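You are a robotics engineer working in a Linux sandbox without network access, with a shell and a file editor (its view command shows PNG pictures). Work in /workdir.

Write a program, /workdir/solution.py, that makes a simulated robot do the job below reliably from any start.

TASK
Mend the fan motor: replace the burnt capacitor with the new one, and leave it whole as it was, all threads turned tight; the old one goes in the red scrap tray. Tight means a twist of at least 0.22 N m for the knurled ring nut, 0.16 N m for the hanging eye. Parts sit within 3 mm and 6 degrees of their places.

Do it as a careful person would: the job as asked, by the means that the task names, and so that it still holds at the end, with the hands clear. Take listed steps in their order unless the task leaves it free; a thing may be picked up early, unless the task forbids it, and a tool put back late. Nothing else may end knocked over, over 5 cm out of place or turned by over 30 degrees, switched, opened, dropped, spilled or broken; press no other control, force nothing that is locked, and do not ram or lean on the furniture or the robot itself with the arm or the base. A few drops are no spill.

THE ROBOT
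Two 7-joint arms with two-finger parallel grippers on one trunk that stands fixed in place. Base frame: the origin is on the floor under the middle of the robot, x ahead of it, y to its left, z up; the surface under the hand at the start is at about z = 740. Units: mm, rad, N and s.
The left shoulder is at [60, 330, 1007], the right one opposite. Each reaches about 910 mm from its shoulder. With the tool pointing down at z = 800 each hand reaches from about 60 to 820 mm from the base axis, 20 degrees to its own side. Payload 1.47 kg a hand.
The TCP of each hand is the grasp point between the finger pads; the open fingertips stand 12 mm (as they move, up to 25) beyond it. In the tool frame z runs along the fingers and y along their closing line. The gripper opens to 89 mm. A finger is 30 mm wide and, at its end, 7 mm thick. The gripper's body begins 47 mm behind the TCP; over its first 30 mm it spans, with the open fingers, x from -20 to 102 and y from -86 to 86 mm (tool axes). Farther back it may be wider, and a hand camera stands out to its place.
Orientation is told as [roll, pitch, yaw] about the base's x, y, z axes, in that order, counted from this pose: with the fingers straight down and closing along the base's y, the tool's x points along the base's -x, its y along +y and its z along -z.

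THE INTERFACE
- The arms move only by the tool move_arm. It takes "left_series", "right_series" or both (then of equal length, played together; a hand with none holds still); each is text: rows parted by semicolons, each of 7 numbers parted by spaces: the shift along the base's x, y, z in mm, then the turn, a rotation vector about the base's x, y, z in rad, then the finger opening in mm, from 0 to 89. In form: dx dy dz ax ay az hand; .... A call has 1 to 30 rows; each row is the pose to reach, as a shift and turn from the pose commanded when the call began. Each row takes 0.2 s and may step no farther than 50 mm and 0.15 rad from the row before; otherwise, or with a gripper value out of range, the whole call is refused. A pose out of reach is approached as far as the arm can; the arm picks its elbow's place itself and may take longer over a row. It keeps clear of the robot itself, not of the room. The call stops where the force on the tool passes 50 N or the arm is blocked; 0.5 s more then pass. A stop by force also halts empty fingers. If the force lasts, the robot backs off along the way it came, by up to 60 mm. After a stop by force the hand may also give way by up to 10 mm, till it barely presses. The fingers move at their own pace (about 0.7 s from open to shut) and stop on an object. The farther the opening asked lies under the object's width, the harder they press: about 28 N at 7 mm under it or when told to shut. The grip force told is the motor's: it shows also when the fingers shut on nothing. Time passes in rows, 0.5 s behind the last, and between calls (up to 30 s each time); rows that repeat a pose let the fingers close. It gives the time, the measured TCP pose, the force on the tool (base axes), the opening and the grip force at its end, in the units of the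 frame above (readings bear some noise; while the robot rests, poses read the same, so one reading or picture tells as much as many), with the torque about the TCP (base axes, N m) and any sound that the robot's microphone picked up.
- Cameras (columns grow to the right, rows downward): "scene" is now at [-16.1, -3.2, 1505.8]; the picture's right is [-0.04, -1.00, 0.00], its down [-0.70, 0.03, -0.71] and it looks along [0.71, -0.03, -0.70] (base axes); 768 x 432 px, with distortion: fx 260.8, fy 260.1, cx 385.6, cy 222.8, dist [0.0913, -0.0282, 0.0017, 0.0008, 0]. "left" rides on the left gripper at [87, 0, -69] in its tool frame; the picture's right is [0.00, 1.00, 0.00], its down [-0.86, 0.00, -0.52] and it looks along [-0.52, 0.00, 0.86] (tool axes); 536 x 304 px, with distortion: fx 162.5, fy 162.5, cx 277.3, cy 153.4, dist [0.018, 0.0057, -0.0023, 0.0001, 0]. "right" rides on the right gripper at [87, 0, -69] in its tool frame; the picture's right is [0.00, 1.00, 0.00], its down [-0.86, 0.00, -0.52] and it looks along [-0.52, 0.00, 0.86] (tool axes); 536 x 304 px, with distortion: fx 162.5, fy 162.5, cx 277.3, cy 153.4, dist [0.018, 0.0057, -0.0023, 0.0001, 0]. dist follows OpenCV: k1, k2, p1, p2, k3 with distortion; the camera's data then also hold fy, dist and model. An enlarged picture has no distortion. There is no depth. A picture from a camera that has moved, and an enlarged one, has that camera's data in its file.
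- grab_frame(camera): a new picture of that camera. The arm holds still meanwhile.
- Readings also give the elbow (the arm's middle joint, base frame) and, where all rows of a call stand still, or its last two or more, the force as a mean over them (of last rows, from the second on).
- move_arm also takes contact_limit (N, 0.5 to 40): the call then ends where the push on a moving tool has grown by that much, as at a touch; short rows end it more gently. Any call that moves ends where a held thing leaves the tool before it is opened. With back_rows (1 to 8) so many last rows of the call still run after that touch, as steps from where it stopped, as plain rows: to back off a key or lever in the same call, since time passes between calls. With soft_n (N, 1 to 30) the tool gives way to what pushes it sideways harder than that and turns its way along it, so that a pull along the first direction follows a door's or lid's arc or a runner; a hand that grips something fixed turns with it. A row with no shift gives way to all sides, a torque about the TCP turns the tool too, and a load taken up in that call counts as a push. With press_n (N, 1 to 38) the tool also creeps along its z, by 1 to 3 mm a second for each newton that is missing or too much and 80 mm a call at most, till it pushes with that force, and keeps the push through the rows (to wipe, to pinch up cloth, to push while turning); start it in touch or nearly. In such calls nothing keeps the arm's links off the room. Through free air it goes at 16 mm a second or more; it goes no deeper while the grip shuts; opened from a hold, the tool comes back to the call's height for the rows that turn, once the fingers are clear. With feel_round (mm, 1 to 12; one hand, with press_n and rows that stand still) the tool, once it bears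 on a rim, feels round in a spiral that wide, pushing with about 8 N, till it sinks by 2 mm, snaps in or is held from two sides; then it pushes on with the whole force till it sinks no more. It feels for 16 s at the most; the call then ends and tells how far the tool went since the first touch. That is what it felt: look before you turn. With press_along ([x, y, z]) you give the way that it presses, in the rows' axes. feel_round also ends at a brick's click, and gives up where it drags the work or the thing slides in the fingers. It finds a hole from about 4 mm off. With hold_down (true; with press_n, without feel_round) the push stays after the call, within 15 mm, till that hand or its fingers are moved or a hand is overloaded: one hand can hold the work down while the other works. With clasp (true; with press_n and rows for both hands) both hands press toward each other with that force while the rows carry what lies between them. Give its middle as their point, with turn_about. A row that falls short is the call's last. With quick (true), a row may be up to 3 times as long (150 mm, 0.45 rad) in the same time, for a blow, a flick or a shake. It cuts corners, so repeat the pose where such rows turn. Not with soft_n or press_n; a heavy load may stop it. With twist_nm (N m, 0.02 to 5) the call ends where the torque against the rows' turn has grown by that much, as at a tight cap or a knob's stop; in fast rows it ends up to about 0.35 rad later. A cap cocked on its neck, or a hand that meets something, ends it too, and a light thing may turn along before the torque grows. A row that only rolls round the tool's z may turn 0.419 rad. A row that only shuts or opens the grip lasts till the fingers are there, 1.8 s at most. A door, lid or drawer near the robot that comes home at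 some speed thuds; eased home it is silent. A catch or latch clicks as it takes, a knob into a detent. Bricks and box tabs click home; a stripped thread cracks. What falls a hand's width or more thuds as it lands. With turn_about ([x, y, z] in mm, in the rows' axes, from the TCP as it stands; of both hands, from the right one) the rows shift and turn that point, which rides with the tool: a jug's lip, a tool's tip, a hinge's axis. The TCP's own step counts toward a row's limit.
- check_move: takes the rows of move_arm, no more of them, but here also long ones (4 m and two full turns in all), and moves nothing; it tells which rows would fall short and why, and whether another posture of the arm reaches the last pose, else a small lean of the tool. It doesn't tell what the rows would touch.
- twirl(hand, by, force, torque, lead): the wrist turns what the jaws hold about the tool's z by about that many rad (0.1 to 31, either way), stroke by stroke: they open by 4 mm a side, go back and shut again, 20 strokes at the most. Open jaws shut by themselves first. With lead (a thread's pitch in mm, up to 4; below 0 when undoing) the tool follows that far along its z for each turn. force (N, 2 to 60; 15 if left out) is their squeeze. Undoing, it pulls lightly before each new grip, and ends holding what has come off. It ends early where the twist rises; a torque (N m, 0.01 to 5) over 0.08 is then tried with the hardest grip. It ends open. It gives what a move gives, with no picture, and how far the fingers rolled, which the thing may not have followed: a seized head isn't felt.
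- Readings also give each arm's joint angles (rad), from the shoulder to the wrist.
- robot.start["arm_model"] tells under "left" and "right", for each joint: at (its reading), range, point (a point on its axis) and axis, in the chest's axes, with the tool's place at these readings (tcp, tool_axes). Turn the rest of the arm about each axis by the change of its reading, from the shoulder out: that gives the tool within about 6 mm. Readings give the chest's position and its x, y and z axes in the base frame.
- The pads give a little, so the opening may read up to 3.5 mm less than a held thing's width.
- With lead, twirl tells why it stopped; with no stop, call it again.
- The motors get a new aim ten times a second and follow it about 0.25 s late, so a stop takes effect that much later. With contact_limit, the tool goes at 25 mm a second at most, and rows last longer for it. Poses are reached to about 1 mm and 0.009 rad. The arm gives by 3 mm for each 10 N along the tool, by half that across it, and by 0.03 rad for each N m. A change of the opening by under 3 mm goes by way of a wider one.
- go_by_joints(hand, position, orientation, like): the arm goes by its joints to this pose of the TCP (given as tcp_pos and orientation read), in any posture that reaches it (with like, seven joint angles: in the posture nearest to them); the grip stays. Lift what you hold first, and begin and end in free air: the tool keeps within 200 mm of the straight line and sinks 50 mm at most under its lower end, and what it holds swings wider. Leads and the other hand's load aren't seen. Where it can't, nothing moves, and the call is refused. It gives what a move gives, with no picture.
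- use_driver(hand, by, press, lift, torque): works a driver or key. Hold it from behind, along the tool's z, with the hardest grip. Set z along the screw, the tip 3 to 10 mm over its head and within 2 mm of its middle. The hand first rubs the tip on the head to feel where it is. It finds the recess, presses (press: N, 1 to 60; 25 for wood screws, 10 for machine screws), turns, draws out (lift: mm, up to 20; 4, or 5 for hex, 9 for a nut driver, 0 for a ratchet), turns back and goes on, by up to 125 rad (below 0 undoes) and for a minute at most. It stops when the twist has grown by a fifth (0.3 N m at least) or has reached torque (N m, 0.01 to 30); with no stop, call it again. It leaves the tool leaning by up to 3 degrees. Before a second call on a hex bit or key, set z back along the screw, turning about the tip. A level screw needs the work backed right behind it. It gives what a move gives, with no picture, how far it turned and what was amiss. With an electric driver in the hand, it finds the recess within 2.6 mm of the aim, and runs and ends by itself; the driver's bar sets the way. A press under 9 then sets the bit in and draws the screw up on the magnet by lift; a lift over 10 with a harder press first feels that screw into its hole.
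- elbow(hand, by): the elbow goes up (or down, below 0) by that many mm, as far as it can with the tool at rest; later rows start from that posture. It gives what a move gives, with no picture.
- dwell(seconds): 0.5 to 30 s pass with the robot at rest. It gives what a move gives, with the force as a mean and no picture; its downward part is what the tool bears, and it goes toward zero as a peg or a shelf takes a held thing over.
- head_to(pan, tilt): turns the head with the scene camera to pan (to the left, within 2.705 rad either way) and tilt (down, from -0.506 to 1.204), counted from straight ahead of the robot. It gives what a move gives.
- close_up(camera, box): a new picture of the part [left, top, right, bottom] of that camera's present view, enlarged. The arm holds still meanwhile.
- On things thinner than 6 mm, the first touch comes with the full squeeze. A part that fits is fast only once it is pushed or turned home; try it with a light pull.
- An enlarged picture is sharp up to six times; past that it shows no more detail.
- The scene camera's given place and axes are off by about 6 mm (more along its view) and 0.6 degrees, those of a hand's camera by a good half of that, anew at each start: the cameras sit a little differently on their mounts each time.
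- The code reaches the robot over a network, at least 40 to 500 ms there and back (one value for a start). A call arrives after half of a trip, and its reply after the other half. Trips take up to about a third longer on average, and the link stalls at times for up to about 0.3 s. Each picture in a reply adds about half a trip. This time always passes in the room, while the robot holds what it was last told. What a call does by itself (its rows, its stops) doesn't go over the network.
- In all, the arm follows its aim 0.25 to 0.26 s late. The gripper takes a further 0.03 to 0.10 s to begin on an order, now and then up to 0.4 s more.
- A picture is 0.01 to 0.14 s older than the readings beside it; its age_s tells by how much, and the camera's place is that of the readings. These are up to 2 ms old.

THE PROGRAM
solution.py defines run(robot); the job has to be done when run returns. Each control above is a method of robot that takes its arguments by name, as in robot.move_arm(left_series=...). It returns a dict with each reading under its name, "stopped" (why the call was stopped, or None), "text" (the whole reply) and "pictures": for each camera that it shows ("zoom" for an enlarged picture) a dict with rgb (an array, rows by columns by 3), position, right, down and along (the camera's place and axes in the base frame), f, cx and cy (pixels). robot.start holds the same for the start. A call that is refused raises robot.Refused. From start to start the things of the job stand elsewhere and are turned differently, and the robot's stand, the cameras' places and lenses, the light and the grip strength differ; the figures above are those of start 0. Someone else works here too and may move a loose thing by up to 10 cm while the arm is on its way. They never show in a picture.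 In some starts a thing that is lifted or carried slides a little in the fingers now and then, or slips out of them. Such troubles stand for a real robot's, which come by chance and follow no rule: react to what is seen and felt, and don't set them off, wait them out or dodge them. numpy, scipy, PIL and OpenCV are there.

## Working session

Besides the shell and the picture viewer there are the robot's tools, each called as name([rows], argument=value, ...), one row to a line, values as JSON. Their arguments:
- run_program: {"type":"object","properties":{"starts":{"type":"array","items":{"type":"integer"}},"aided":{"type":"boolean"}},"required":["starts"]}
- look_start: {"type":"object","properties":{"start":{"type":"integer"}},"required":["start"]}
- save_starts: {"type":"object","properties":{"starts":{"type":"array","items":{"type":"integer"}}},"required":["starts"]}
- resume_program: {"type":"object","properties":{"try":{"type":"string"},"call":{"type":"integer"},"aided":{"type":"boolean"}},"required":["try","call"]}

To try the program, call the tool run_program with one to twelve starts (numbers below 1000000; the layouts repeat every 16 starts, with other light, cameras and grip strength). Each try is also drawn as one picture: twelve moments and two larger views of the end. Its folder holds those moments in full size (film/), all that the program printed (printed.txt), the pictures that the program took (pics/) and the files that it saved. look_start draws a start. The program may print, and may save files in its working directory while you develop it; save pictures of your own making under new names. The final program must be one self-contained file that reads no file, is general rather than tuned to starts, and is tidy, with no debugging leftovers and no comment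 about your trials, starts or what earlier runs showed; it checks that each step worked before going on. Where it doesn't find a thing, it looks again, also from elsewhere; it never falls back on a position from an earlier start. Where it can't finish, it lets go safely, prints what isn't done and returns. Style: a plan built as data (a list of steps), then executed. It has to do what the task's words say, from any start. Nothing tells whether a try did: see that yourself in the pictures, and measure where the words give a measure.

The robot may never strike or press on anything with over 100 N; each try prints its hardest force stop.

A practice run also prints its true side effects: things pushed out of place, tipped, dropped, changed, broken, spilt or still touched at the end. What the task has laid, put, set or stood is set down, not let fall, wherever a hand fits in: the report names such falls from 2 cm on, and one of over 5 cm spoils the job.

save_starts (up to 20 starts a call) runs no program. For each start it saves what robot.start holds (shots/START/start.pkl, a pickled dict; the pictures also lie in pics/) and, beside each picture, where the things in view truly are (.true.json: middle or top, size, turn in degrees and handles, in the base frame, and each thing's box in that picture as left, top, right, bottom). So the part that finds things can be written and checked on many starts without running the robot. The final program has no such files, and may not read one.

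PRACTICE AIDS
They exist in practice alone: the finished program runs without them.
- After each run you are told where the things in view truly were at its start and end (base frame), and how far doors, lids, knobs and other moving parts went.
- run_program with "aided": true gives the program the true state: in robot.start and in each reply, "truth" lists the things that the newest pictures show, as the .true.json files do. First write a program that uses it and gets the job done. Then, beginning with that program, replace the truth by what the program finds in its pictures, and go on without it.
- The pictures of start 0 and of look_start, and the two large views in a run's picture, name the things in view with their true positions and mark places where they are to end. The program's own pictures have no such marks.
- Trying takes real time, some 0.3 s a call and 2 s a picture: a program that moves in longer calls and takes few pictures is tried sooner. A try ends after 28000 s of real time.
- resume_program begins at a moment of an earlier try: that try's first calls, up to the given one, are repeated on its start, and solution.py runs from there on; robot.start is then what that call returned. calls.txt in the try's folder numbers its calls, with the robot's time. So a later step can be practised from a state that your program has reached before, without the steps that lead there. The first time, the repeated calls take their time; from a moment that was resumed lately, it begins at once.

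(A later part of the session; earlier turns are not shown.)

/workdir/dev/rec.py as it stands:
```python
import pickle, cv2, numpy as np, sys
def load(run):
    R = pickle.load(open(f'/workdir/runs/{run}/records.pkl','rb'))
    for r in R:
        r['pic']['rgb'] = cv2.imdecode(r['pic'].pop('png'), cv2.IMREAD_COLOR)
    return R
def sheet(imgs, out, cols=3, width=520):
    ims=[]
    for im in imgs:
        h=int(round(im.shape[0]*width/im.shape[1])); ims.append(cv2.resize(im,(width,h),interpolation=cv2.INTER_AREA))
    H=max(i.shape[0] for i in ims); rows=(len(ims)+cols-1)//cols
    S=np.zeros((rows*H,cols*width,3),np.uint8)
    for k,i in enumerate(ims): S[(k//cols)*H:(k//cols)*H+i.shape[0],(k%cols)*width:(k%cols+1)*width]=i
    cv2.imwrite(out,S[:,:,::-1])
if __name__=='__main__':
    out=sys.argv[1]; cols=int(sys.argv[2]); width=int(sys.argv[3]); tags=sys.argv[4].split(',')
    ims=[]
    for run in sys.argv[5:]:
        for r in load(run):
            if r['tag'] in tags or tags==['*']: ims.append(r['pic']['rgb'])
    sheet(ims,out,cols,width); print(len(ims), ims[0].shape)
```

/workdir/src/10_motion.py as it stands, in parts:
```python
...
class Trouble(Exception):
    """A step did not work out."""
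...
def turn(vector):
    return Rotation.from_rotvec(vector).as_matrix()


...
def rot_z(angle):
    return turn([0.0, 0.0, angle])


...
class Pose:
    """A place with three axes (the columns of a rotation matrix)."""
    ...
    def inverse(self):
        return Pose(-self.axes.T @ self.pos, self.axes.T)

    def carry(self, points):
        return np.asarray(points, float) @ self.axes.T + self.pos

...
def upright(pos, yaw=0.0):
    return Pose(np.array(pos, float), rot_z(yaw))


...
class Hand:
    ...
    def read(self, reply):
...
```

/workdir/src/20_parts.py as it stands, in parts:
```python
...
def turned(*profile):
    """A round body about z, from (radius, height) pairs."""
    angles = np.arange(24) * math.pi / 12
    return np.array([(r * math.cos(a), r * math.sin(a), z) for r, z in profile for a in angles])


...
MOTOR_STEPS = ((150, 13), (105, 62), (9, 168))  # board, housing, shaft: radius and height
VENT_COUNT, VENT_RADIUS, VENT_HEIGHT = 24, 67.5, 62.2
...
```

View /tmp/a.png

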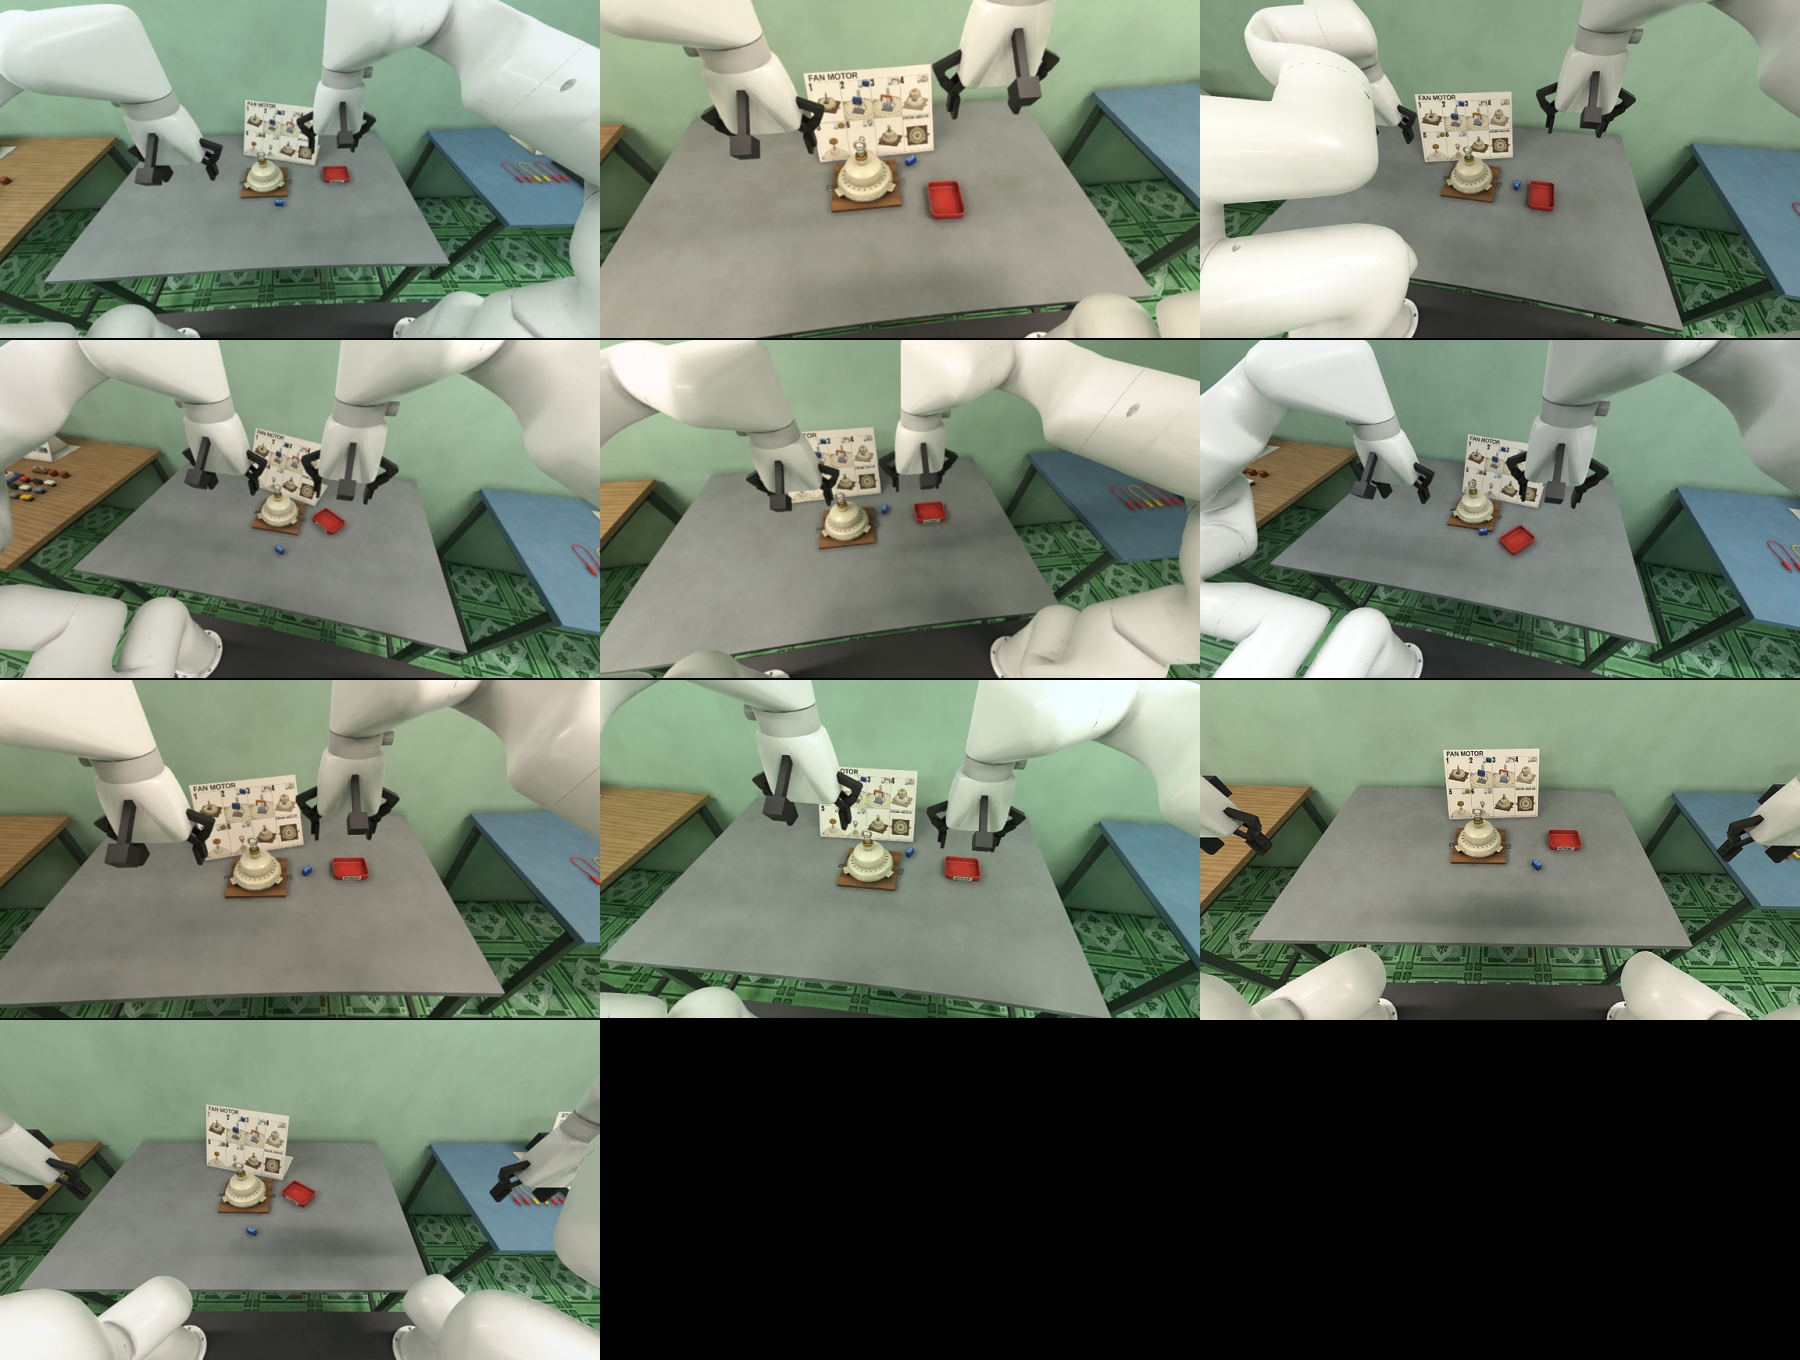

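```bash
cd /workdir; python3 - <<'E'
import pickle
for k in range(16):
    s=pickle.load(open(f'/workdir/shots/{k}/start.pkl','rb'))
    print(k,s['left_tcp_pos'],s['left_joint angles'],s['left_elbow'],'|',s['right_tcp_pos'],s['right_joint angles'][:3],s['right_joint angles'][6])
print([ (j['range']) for j in s['arm_model']['left']['joints']] if 'joints' in s['arm_model']['left'] else s['arm_model']['left'].keys())
import sys; sys.path.insert(0,'/workdir/dev')
from rec import *
for run in ('014_start3','014_start6'):
  R=load(run)
  for r in R[0],R[1],R[7]:
    st=r['state']; print(st['left_tcp_pos'],st['left_joint angles'],st['left_elbow'],st['right_joint angles'],st['right_elbow'])
E
```

```text
0 [318.1, 228.1, 1185.4] [1.203, -0.691, -0.443, 1.911, -0.29, 1.861, -2.375] [27.1, 477.9, 1263.5] | [379.8, -95.0, 1206.0] [0.695, -0.169, -0.052] -2.499
1 [323.6, 220.7, 1132.2] [0.981, -0.681, -0.356, 2.105, -0.223, 1.682, -2.468] [-6.0, 460.2, 1266.8] | [379.7, -96.2, 1180.4] [0.756, -0.209, -0.103] -2.489
2 [359.9, 154.4, 1159.5] [1.089, -0.435, -0.398, 1.866, -0.164, 1.679, -2.435] [41.3, 409.6, 1291.9] | [347.9, -179.2, 1221.0] [1.234, -0.452, -0.48] -2.412
3 [352.8, 169.7, 1124.4] [1.307, -0.581, -0.546, 2.019, -0.29, 1.63, -2.323] [55.8, 454.4, 1277.3] | [350.9, -173.7, 1224.5] [1.236, -0.426, -0.485] -2.417
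4 [402.8, 376.4, 1132.2] [-1.143, -0.606, 0.672, 1.955, 0.365, 1.676, 2.616] [36.8, 193.7, 1272.5] | [385.5, -69.4, 1220.8] [0.604, -0.073, 0.066] -2.47
5 [420.2, 313.8, 1140.0] [1.438, -0.757, -0.838, 1.864, -0.552, 1.803, -2.524] [74.0, 506.9, 1244.0] | [318.2, -37.0, 1158.9] [0.733, -0.251, 0.094] -2.316
6 [314.9, 232.9, 1204.4] [1.168, -0.661, -0.421, 1.84, -0.269, 1.908, -2.403] [22.8, 468.7, 1265.9] | [320.2, -7.1, 1219.3] [0.721, -0.086, 0.157] -2.26
7 [291.7, 261.6, 1200.3] [1.019, -0.744, -0.346, 1.913, -0.246, 1.932, -2.47] [-8.9, 477.4, 1256.6] | [384.0, -76.7, 1195.2] [0.581, -0.136, 0.073] -2.487
8 [356.1, 163.2, 1148.9] [1.045, -0.468, -0.374, 1.925, -0.166, 1.656, -2.447] [33.2, 414.9, 1291.3] | [381.0, -90.3, 1150.9] [0.768, -0.225, -0.105] -2.478
9 [319.4, 226.3, 1171.6] [1.218, -0.712, -0.456, 1.96, -0.302, 1.829, -2.358] [29.5, 483.3, 1260.4] | [380.2, -93.3, 1210.1] [0.653, -0.157, -0.014] -2.503
10 [328.3, 326.2, 1168.0] [1.513, -1.045, -0.59, 1.943, -0.585, 2.08, -2.265] [77.9, 562.0, 1193.3] | [320.4, -3.9, 1225.2] [0.84, -0.065, 0.054] -2.248
11 [393.9, 314.3, 1137.6] [1.438, -0.86, -0.766, 1.936, -0.579, 1.854, -2.443] [69.7, 531.7, 1227.2] | [318.0, -40.0, 1172.2] [0.724, -0.244, 0.096] -2.32
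12 [330.5, 210.1, 1199.7] [1.014, -0.553, -0.353, 1.824, -0.19, 1.84, -2.484] [17.7, 437.2, 1279.9] | [381.5, -88.1, 1209.2] [0.579, -0.145, 0.056] -2.505
13 [364.9, 142.1, 1164.3] [1.023, -0.379, -0.347, 1.819, -0.127, 1.681, -2.457] [43.6, 389.3, 1296.4] | [364.0, -143.9, 1136.1] [1.07, -0.422, -0.386] -2.431
14 [339.9, 194.8, 1226.0] [0.974, -0.443, -0.33, 1.67, -0.147, 1.894, -2.513] [29.0, 406.6, 1292.4] | [382.6, -82.8, 1160.6] [0.696, -0.195, -0.037] -2.482
15 [345.8, 183.7, 1122.3] [1.173, -0.599, -0.468, 2.061, -0.257, 1.625, -2.379] [33.2, 454.6, 1275.2] | [383.0, -81.6, 1131.0] [0.723, -0.218, -0.058] -2.475
dict_keys(['at', 'range', 'point', 'axis', 'slides', 'tcp', 'tool_axes'])
[300.6, 520.2, 1149.6] [-0.653, -0.527, -0.012, 2.0, -0.003, 1.672, 2.473] [-20.7, 268.4, 1287.1] [-0.665, -0.602, 0.068, 2.047, 0.04, 1.698, 2.541] [-37.9, -251.3, 1276.9]
[669.4, 99.5, 976.8] [0.283, 0.681, 0.134, 1.056, -0.086, 1.407, -2.335] [275.8, 261.2, 1204.1] [-0.665, -0.602, 0.068, 2.047, 0.04, 1.698, 2.541] [-37.9, -251.3, 1276.9]
[609.6, 119.1, 989.5] [0.674, 0.143, -0.279, 1.941, -0.171, 0.703, 0.508] [140.2, 284.8, 1288.0] [-0.665, -0.602, 0.068, 2.047, 0.04, 1.698, 2.541] [-35.6, -252.2, 1276.7]
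[299.8, 520.1, 1149.4] [-0.841, -0.541, 0.11, 2.011, 0.059, 1.665, 2.398] [-8.3, 247.6, 1286.2] [-0.997, -0.639, 0.258, 2.051, 0.159, 1.714, 2.374] [-3.4, -209.5, 1272.8]
[620.4, 249.4, 976.2] [0.175, 0.314, -0.037, 1.613, 0.012, 1.21, -2.601] [197.2, 308.7, 1266.8] [-0.997, -0.639, 0.258, 2.051, 0.159, 1.714, 2.374] [-3.4, -209.5, 1272.8]
[560.2, 269.7, 990.4] [0.36, -0.155, -0.222, 2.281, -0.141, 0.623, 0.23] [68.0, 338.9, 1302.7] [-0.997, -0.639, 0.258, 2.051, 0.159, 1.714, 2.374] [-3.4, -209.5, 1272.8]
```

```bash
cd /workdir; cat > src/30_sight.py <<'E'


# ---------------------------------------------------------------- seeing

def ramp(value, low, high):
    return np.clip((value - low) / (high - low), 0.0, 1.0)


def band(value, low, high, soft):
    return np.minimum(ramp(value, low - soft, low + soft), ramp(value, high + soft, high - soft))


# Each tint as a membership of 0..1, from log(R/G), log(B/G) and log(brightness), all relative to the table's grey.
TINTS = {
    "grey": lambda r, b, v: band(r, -0.14, 0.10, 0.02) * band(b, -0.12, 0.10, 0.02) * band(v, -0.9, 0.27, 0.04),
    "paper": lambda r, b, v: band(r, -0.06, 0.2, 0.02) * band(b, -0.4, 0.06, 0.02) * ramp(v, 0.2, 0.3),
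    "cream": lambda r, b, v: band(r, -0.1, 0.16, 0.03) * band(b, -0.5, -0.13, 0.04) * ramp(v, -0.4, -0.2),
    "blue": lambda r, b, v: ramp(b - r, 0.3, 0.7),
    "red": lambda r, b, v: ramp(r, 0.4, 0.8) * ramp(b, -0.5, -0.25),
    "orange": lambda r, b, v: ramp(r, 0.35, 0.6) * ramp(b, -0.3, -0.6),
    "brass": lambda r, b, v: band(r, -0.15, 0.5, 0.06) * ramp(b, -0.45, -0.8),
    "burnt": lambda r, b, v: ramp(r - b, 0.1, 0.3) * ramp(v, -0.4, -0.8),
    "steel": lambda r, b, v: 0.5 + 0.0 * v,
}


class View:
    """A picture without distortion and the camera that took it."""

    def __init__(self, picture, pos, axes, grey):
        self.rgb = picture["rgb"].astype(np.float32)
        self.f, self.centre = picture["f"], np.array([picture["cx"], picture["cy"]])
        self.pos, self.axes, self.grey = pos, axes, grey

    def project(self, points):
        local = (np.asarray(points, float) - self.pos) @ self.axes
        return local[..., :2] / np.maximum(local[..., 2:], 1.0) * self.f + self.centre

    def on_level(self, pixels, z):
        flat = (np.asarray(pixels, float) - self.centre) / self.f
        rays = np.concatenate([flat, np.ones_like(flat[..., :1])], -1) @ self.axes.T
        return self.pos + rays * (z - self.pos[2]) / np.minimum(rays[..., 2:], -1e-3)

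    def tint(self, name):
        logs = np.log((cv2.GaussianBlur(self.rgb, (0, 0), 0.8) + 4) / (self.grey + 4))
        red, green, blue = np.moveaxis(logs, -1, 0)
        return TINTS[name](red - green, blue - green, logs.max(-1)).astype(np.float32)

    def from_above(self, image, points):
        """What the image shows at a grid of points."""
        pixels = self.project(points).astype(np.float32)
        return cv2.remap(image, pixels[..., 0], pixels[..., 1], cv2.INTER_LINEAR)


def axes_of(picture):
    return np.column_stack([picture["right"], picture["down"], picture["along"]])


class Camera:
    """Takes enlarged pictures of places in the room."""

    def __init__(self, robot, name):
        self.robot, self.name = robot, name
        self.whole = robot.start["pictures"][name]
        self.size = np.array(self.whole["rgb"].shape[1::-1])
        self.pose = Pose(np.array(self.whole["position"]), axes_of(self.whole))
        self.grey = np.full(3, 128.0, np.float32)

    def expected_pose(self):
        return self.pose

    def true_pose(self, picture):
        self.pose = Pose(np.array(picture["position"]), axes_of(picture))
        return self.pose

    def look(self, points=None):
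        """A picture that takes in the points, or all that the camera sees."""
        low, high = np.zeros(2), self.size
        if points is not None:
            pose = self.expected_pose()
            pixels = View(self.whole, pose.pos, pose.axes, self.grey).project(points)
            low, high = pixels.min(0), pixels.max(0)
        span = self.size * np.clip(((high - low) / self.size).max(), 1 / 6, 1)
        corner = np.clip((low + high - span) / 2, 0, self.size - span)
        box = [int(round(v)) for v in (*corner, *(corner + span))]
        self.picture = self.robot.close_up(camera=self.name, box=box)["pictures"]["zoom"]
        pose = self.true_pose(self.picture)
        return View(self.picture, pose.pos, pose.axes, self.grey)

    def learn_grey(self, view, points):
        """Takes the table's colour from where the picture shows these points of it."""
        pixels = np.round(view.project(points)).astype(int)
        pixels = pixels[((pixels >= 0) & (pixels < view.rgb.shape[1::-1])).all(1)]
        colours = view.rgb[pixels[:, 1], pixels[:, 0]]
        colours = colours[(np.ptp(colours, axis=1) < 0.25 * colours.max(1)) & (colours.max(1) > 55)]
        if len(colours) > 30:
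            self.grey = view.grey = np.median(colours, axis=0)


class HandCamera(Camera):
    """A camera on a hand. Its error on the mount (shift and turn, in its own axes) is found from the motor's vents."""

    def __init__(self, robot, hand):
        super().__init__(robot, hand.side)
        self.hand = hand
        self.mount = hand.pose.inverse() @ self.pose
        self.error = np.zeros(6)

    def expected_pose(self):
        return self.hand.pose @ self.mount

    def true_pose(self, picture):
        return self.pose_with(self.error, self.hand.pos, axes_of(picture))

    def pose_with(self, error, tcp, axes):
        return Pose(tcp + axes @ (self.mount.pos @ self.mount.axes + error[:3]), axes @ turn(error[3:]))


def find_vents(view, near, level):
    """The pixels of the motor's vents that are in full sight, and the middle of their circle."""
    light = view.rgb.mean(2)
    around = cv2.morphologyEx(cv2.GaussianBlur(light, (0, 0), 1), cv2.MORPH_CLOSE, np.ones((15, 15)))
    count, labels, stats, middles = cv2.connectedComponentsWithStats((light < 0.58 * around).astype(np.uint8))
    pixels = []
    for k in range(1, count):
        if 12 <= stats[k, cv2.CC_STAT_AREA] <= 400:
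            spot = view.on_level(np.argwhere(labels == k)[:, ::-1], level)[:, :2]
            narrow, long = np.sqrt(12 * np.abs(np.linalg.eigvalsh(np.cov(spot.T))))
            if 6.0 < long < 7.8 and 1.8 < narrow < 3.8:
                pixels.append(middles[k])
    if len(pixels) < 6:
        return np.zeros((0, 2)), None
    pixels = np.array(pixels)
    spots = view.on_level(pixels, level)[:, :2]
    middles = near[:2] + np.array(list(itertools.product(range(-60, 61), repeat=2)))
    misses = np.abs(np.linalg.norm(spots - middles[:, None], axis=2) - VENT_RADIUS)
    best = np.argmin(np.minimum(misses, 4).sum(1))
    pixels = pixels[misses[best] < 3.5]
    return (pixels, middles[best]) if len(pixels) >= 6 else (np.zeros((0, 2)), None)


def calibrate(camera, sightings, motor):
    """Fits the motor's foot and the camera's error to sightings (picture, TCP, vent pixels)."""
    def misses(x):
        spots = []
        for picture, tcp, pixels in sightings:
            pose = camera.pose_with(x[3:], tcp, axes_of(picture))
            spots.append(View(picture, pose.pos, pose.axes, None).on_level(pixels, x[2] + VENT_HEIGHT) - x[:3])
        spots = np.vstack(spots)
        phases = np.exp(1j * VENT_COUNT * np.arctan2(spots[:, 1], spots[:, 0]))
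        return np.r_[np.hypot(spots[:, 0], spots[:, 1]) - VENT_RADIUS,
                     np.angle(phases / phases.sum()) / VENT_COUNT * VENT_RADIUS,
                     (x[2] - motor[2]) / 3, x[3:6] / 30, x[6:] / 0.06]
    fit = least_squares(misses, np.r_[motor, np.zeros(6)], loss="soft_l1", f_scale=0.2, x_scale=[1] * 6 + [0.01] * 3)
    if np.median(np.abs(fit.fun)) > 0.3:
        raise Trouble("the views of the motor do not agree")
    camera.error = fit.x[3:]
    return fit.x[:3]
E
cat > src/40_bench.py <<'E'


# ---------------------------------------------------------------- the bench

CELL = 5.0


class Bench:
    """What is known of the table: where it is free, and where the motor, the leaflet and the loose things are."""

    def __init__(self):
        self.level = 740.0
        self.grid = np.stack(np.meshgrid(np.arange(150, 1100, CELL), np.arange(-700, 800, CELL), indexing="ij"), -1)
        self.free = np.zeros(self.grid.shape[:2], bool)
        self.top = np.zeros(self.grid.shape[:2], bool)
        self.leaflet = np.zeros(self.grid.shape[:2], np.float32)
        self.motor = None
        self.poses = {}

    def cells(self, height=0.0):
        return np.dstack([self.grid, np.full(self.grid.shape[:2], self.level + height)])

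    def lookup(self, chart, points):
        index = np.round((points[..., :2] - self.grid[0, 0]) / CELL).astype(int)
        index = np.clip(index, 0, np.array(chart.shape) - 1)
        return chart[index[..., 0], index[..., 1]]

    def chart(self, view):
        """Finds the table top, the motor and the leaflet in a picture from the head."""
        def largest(mask):
            count, labels, stats, _ = cv2.connectedComponentsWithStats(mask.astype(np.uint8))
            return labels == 1 + np.argmax(stats[1:, cv2.CC_STAT_AREA]) if count > 1 else mask

        def hull(mask):
            filled = np.zeros(mask.shape, np.uint8)
            if mask.any():
                cv2.fillConvexPoly(filled, cv2.convexHull(cv2.findNonZero(mask.astype(np.uint8))), 1)
            return filled > 0

        def opened(mask):
            return cv2.morphologyEx(mask.astype(np.uint8), cv2.MORPH_OPEN, np.ones((3, 3))) > 0

        self.free = largest(opened(view.from_above(view.tint("grey"), self.cells()) > 0.5))
        self.top = hull(self.free)
        disc = cv2.getStructuringElement(cv2.MORPH_ELLIPSE, (33, 33)).astype(np.float32)
        cream = cv2.filter2D(view.from_above(view.tint("cream"), self.cells(VENT_HEIGHT)), -1, disc / disc.sum()) * self.top
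        if cream.max() < 0.5:
            raise Trouble("the motor is not in sight")
        near = self.grid[cream > 0.9 * cream.max()]
        self.motor = upright([*near[near[:, 0] < near[:, 0].min() + 25].mean(0), self.level])
        outline = view.on_level(view.project(self.motor.carry(turned((120, 0), (120, 62), (80, 120), (35, 215)))), self.level)
        behind_motor = np.zeros(self.free.shape, np.uint8)
        cv2.fillConvexPoly(behind_motor, cv2.convexHull(np.int32((outline[:, 1::-1] - self.grid[0, 0, ::-1]) / CELL)), 1)
        paper = opened((view.from_above(view.tint("paper"), self.cells()) > 0.5) & (behind_motor == 0))
        paper &= (self.grid[..., 0] > self.motor.pos[0]) & (np.abs(self.grid[..., 1] - self.motor.pos[1]) < 520)
        depth = np.cumsum(hull(paper), axis=0) * CELL
        self.leaflet = np.minimum(LEAFLET_SLOPE * depth, LEAFLET_HEIGHT).astype(np.float32)

    def seat(self, part):
        return self.motor @ upright([part.seat[0], 0.0, part.seat[1]])

    def columns(self, skip=()):
        """Everything on the table as upright cylinders: x, y, radius, top."""
        found = [(*self.motor.pos[:2], radius, self.level + height) for radius, height in MOTOR_STEPS]
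        for part, pose in self.poses.items():
            if part not in skip:
                for piece in part.pieces:
                    points = pose.carry(piece)
                    middle = points[:, :2].mean(0)
                    found.append((*middle, np.linalg.norm(points[:, :2] - middle, axis=1).max(), points[:, 2].max()))
        return np.array(found)

    def overlap(self, points, margin, skip=()):
        """How far a cloud of points (or each of several) must rise to be clear of all that is within a margin of it."""
        columns = self.columns(skip)
        over = np.linalg.norm(points[..., None, :2] - columns[:, :2], axis=-1) < columns[:, 2] + margin
        tops = np.where(over, columns[:, 3], self.level).max(-1)
        reach = 2 * math.ceil(margin / CELL) + 1
        leaflet = self.level + self.lookup(cv2.dilate(self.leaflet, np.ones((reach, reach))), points)
        return (np.maximum(tops, leaflet) - points[..., 2]).max(-1)

    def room(self, skip=()):
        """For each cell, how far it is from the table's edge and from all that stands on the table."""
        room = cv2.distanceTransform(self.free.astype(np.uint8), cv2.DIST_L2, 5) * CELL
        for x, y, radius, _ in self.columns(skip):
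            room = np.minimum(room, np.linalg.norm(self.grid - [x, y], axis=-1) - radius)
        return room
E
cat >> src/20_parts.py <<'E'
LEAFLET_SLOPE, LEAFLET_HEIGHT = 2.8, 270.0
E
cat > dev/t_chart.py <<'E'
import sys; sys.path.insert(0,'dev')
from rec import *
import pickle
for f in ('10_motion','20_parts','30_sight','40_bench'): exec(open(f'src/{f}.py').read())
ims=[]
pics=[(load(r)[0]['pic'],None) for r in ('014_start3','014_start6')]
for k in (0,2,5,10,12,14):
    p=pickle.load(open(f'shots/{k}/start.pkl','rb'))['pictures']['scene']; p=dict(p)
    K=np.array([[p['f'],0,p['cx']],[0,p['fy'],p['cy']],[0,0,1]]); p['rgb']=cv2.undistort(p['rgb'],K,p['dist']); pics.append((p,k))
for p,k in pics:
    v=View(p,np.array(p['position']),axes_of(p),None); b=Bench(); c=Camera.__new__(Camera)
    Camera.learn_grey(c,v,b.cells()[20:130:3,60:220:3].reshape(-1,3))
    b.chart(v); print(k,v.grey,b.motor.pos)
    o=v.from_above(v.rgb,b.cells()).copy()
    o[b.free]*=[0.7,1.1,0.7]; o[...,0]+=b.leaflet*0.5; o[...,2]-=(b.leaflet>0)*80
    cv2.circle(o,tuple(np.int32((b.motor.pos[1::-1]-b.grid[0,0,::-1])/CELL)),17,(0,0,255),1)
    ims.append(np.clip(o,0,255).astype(np.uint8)[::-1,::-1])
sheet(ims,'/tmp/a.png',3,600)
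E
python3 dev/t_chart.py
```

```text
None [131. 133. 121.] [676.29032258  86.12903226 740.        ]
None [128. 131. 122.] [622.12121212 251.06060606 740.        ]
0 [127. 137. 131.] [677.42424242 142.87878788 740.        ]Traceback (most recent call last):
  File "/workdir/dev/t_chart.py", line 13, in <module>
    b.chart(v); print(k,v.grey,b.motor.pos)
    ~~~~~~~^^^
  File "<string>", line 48, in chart
Trouble: the motor is not in sight
```

View /tmp/a.png

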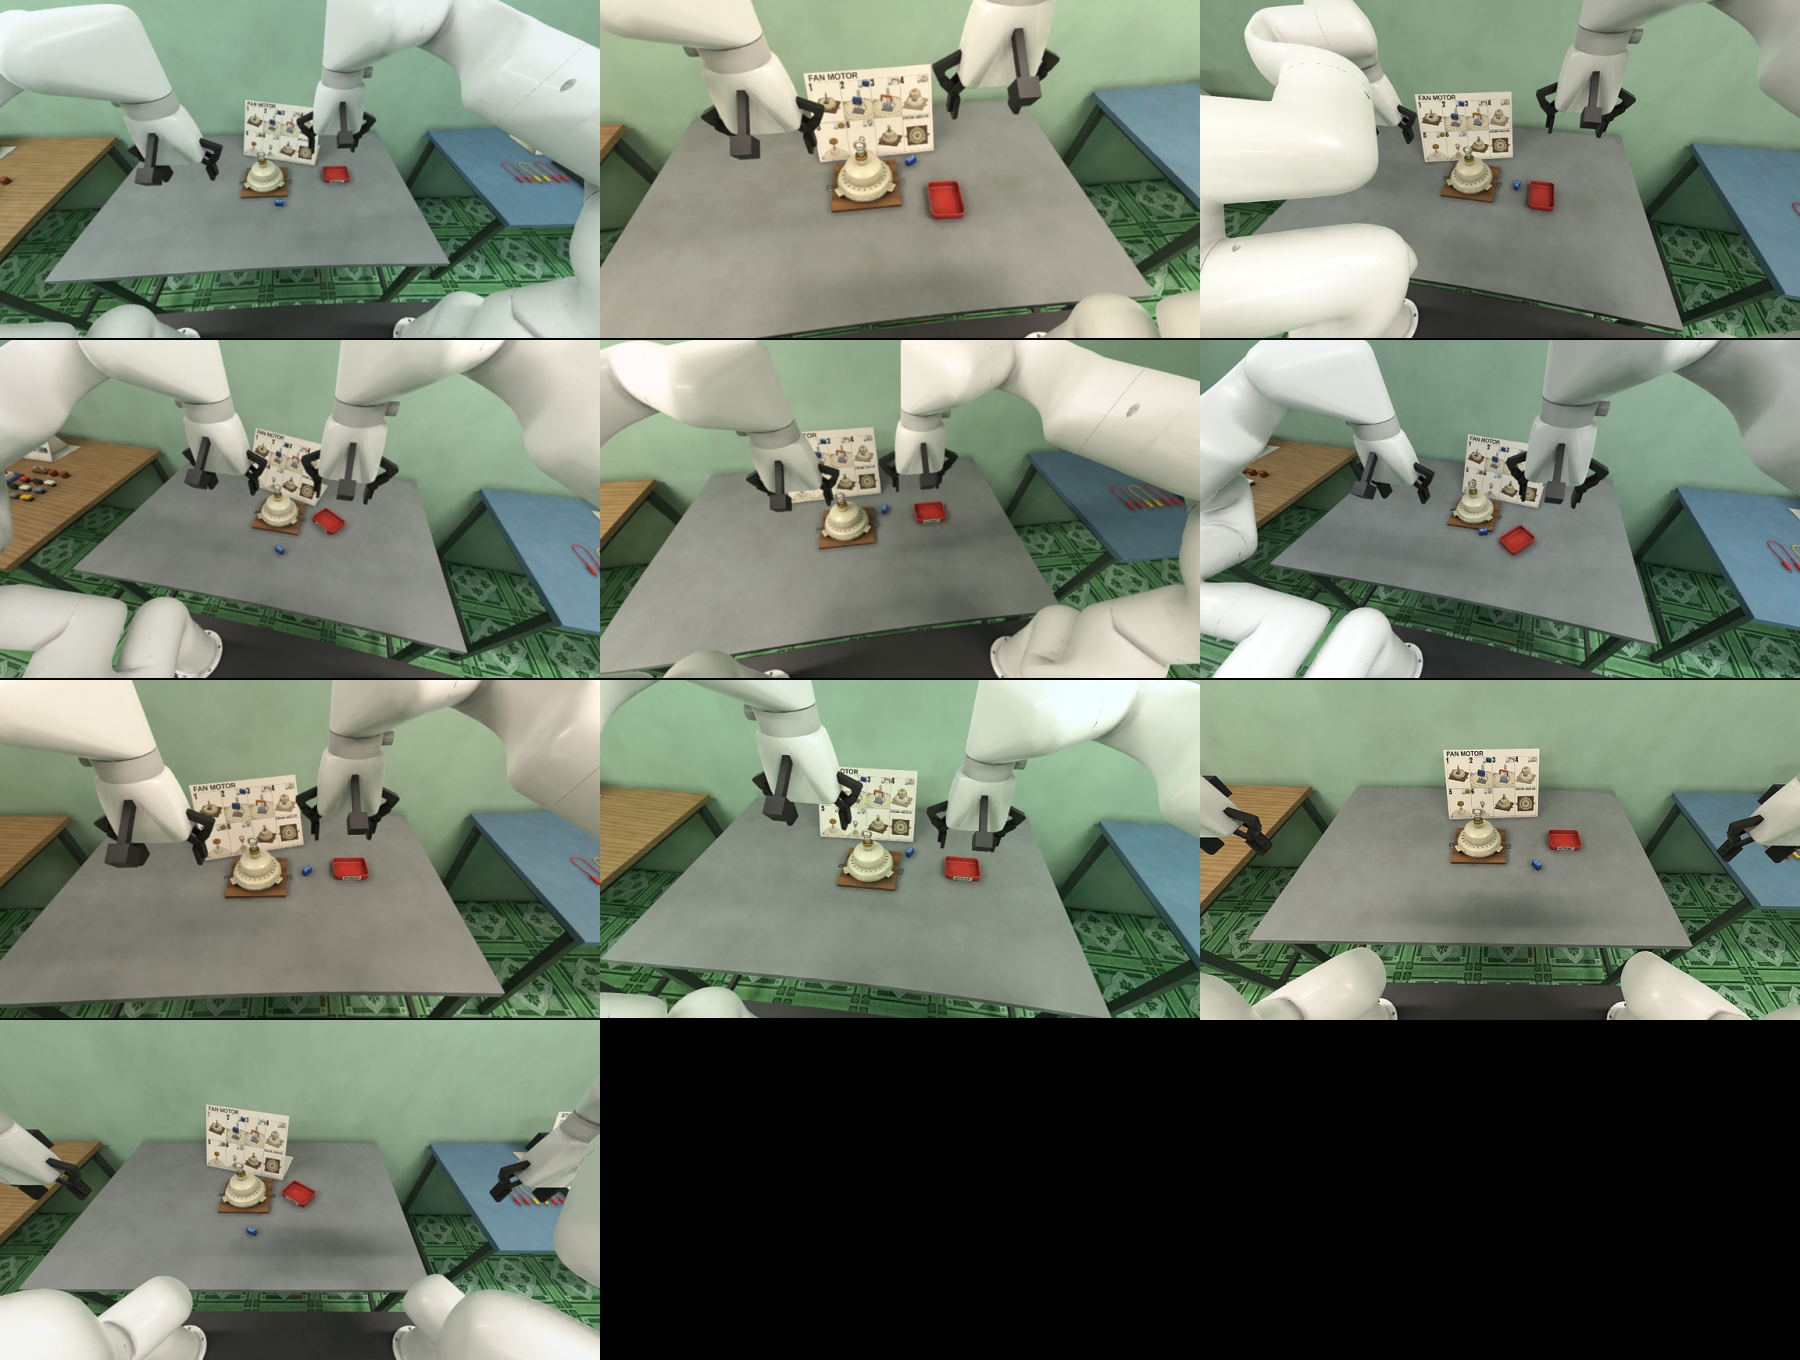

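```bash
cd /workdir; cat > dev/t_col.py <<'E'
import sys,json,glob; sys.path.insert(0,'dev')
from rec import *
import pickle
for f in ('10_motion','20_parts','30_sight','40_bench'): exec(open(f'src/{f}.py').read())
for k in range(16):
    p=pickle.load(open(f'shots/{k}/start.pkl','rb'))['pictures']['scene']; p=dict(p)
    K=np.array([[p['f'],0,p['cx']],[0,p['fy'],p['cy']],[0,0,1]]); p['rgb']=cv2.undistort(p['rgb'],K,p['dist'])
    T=json.load(open(glob.glob(f'shots/{k}/pics/*scene.true.json')[0])); T=T if isinstance(T,list) else T['things']
    T={t['name']:t for t in T}; M=np.array(T['canopy']['centre'][:2])
    v=View(p,np.array(p['position']),axes_of(p),None); b=Bench(); c=Camera.__new__(Camera)
    Camera.learn_grey(c,v,b.cells()[20:130:3,60:220:3].reshape(-1,3))
    L=np.log((v.rgb+4)/(v.grey+4)); F=np.dstack([L[...,0]-L[...,1],L[...,2]-L[...,1],L.max(2)])
    def st(P):
        q=np.int32(np.round(v.project(P))); x=F[q[:,1],q[:,0]]; return ' '.join('%5.2f'%u for u in np.median(x,0))
    g=lambda xs,ys,z: np.array([[M[0]+x,M[1]+y,z] for x in xs for y in ys])
    out=[st(g([-50,-40,-30],[-30,0,30],830)), st(g([-92,-88],range(-90,91,20),753))]
    if 'leaflet' in T:
        l=T['leaflet']; a=np.radians(l['yaw']+90); out.append(st(np.array([np.array(l['centre'])+rot_z(a)@[-45+z*.36,y,z] for y in range(-180,181,20) for z in (-100,-50,0,50)])))
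    print(k,v.grey,' | '.join(out))
E
python3 dev/t_col.py
```

```text
0 [127. 137. 131.]  0.07 -0.14  0.27 |  0.31 -0.31 -0.62
1 [137. 137. 122.]  0.07 -0.14  0.28 |  0.34 -0.38 -0.16
2 [151. 149. 133.]  0.05 -0.11  0.42 |  0.35 -0.39 -0.06
3 [134. 136. 124.]  0.07 -0.14  0.33 |  0.34 -0.34 -0.12
4 [123. 127. 117.]  0.07 -0.15  0.27 |  0.34 -0.37 -0.15
5 [119. 128. 123.]  0.08 -0.15  0.35 |  0.34 -0.36 -0.07
6 [130. 133. 124.]  0.07 -0.12  0.40 |  0.35 -0.40 -0.16
7 [110. 115. 103.]  0.07 -0.13  0.48 |  0.35 -0.44 -0.30
8 [114. 116. 105.]  0.07 -0.13  0.54 |  0.33 -0.33  0.01
9 [119. 129. 121.]  0.07 -0.13  0.42 |  0.34 -0.36 -0.08
10 [126. 134. 129.]  0.07 -0.13  0.24 |  0.32 -0.30 -0.29
11 [114. 120. 116.]  0.07 -0.12  0.53 |  0.34 -0.41 -0.33
12 [133. 130. 117.]  0.06 -0.15  0.33 |  0.32 -0.34 -0.25
13 [142. 146. 138.]  0.07 -0.14  0.32 |  0.33 -0.34 -0.20
14 [132. 143. 128.]  0.06 -0.12  0.44 |  0.36 -0.41 -0.14
15 [134. 139. 128.]  0.07 -0.13  0.39 |  0.35 -0.40 -0.14
```

```bash
cd /workdir; python3 - <<'E'
s=open('src/30_sight.py').read()
s=s.replace('''    "cream": lambda r, b, v: band(r, -0.1, 0.16, 0.03) * band(b, -0.5, -0.13, 0.04) * ramp(v, -0.4, -0.2),
''','''    "cream": lambda r, b, v: band(r - b, 0.1, 0.45, 0.04) * ramp(v, -0.5, -0.3),
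    "wood": lambda r, b, v: band(r, 0.22, 0.55, 0.04) * band(b, -0.7, -0.2, 0.04),
''')
open('src/30_sight.py','w').write(s)
s=open('src/40_bench.py').read()
a=s.index('        disc = cv2.getS'); b=s.index('        outline =')
s=s[:a]+'''        radii = np.hypot(*np.mgrid[-26:27, -26:27]) * CELL
        housing, board = np.float32(radii < 80), np.float32((radii > 85) & (radii < 125))
        cream = cv2.filter2D(view.from_above(view.tint("cream"), self.cells(VENT_HEIGHT)), -1, housing / housing.sum())
        wood = cv2.filter2D(view.from_above(view.tint("wood"), self.cells(MOTOR_STEPS[0][1])), -1, board / board.sum())
        likeness = cream * wood * self.top
        if likeness.max() < 0.08:
            raise Trouble("the motor is not in sight")
        self.motor = upright(self.cells()[likeness == likeness.max()][0])
'''+s[b:]
open('src/40_bench.py','w').write(s)
s=open('dev/t_chart.py').read().replace('(0,2,5,10,12,14)','range(16)').replace("3,600","5,380")
open('dev/t_chart.py','w').write(s)
E
python3 dev/t_chart.py
```

```text
None [131. 133. 121.] [710.  95. 740.]
None [128. 131. 122.] [655. 260. 740.]
0 [127. 137. 131.] [715. 150. 740.]
1 [137. 137. 122.] [605. 155. 740.]
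2 [151. 149. 133.] [605.  55. 740.]
3 [134. 136. 124.] [710.  95. 740.]
4 [123. 127. 117.] [605. 245. 740.]
5 [119. 128. 123.] [605. 200. 740.]
6 [130. 133. 124.] [650. 260. 740.]
7 [110. 115. 103.] [595. 205. 740.]
8 [114. 116. 105.] [610. 145. 740.]
9 [119. 129. 121.] [655. 195. 740.]
10 [126. 134. 129.] [715. 290. 740.]
11 [114. 120. 116.] [595. 245. 740.]
12 [133. 130. 117.] [715. 150. 740.]
13 [142. 146. 138.] [660. 110. 740.]
14 [132. 143. 128.] [645. 210. 740.]
15 [134. 139. 128.] [650. 135. 740.]
```

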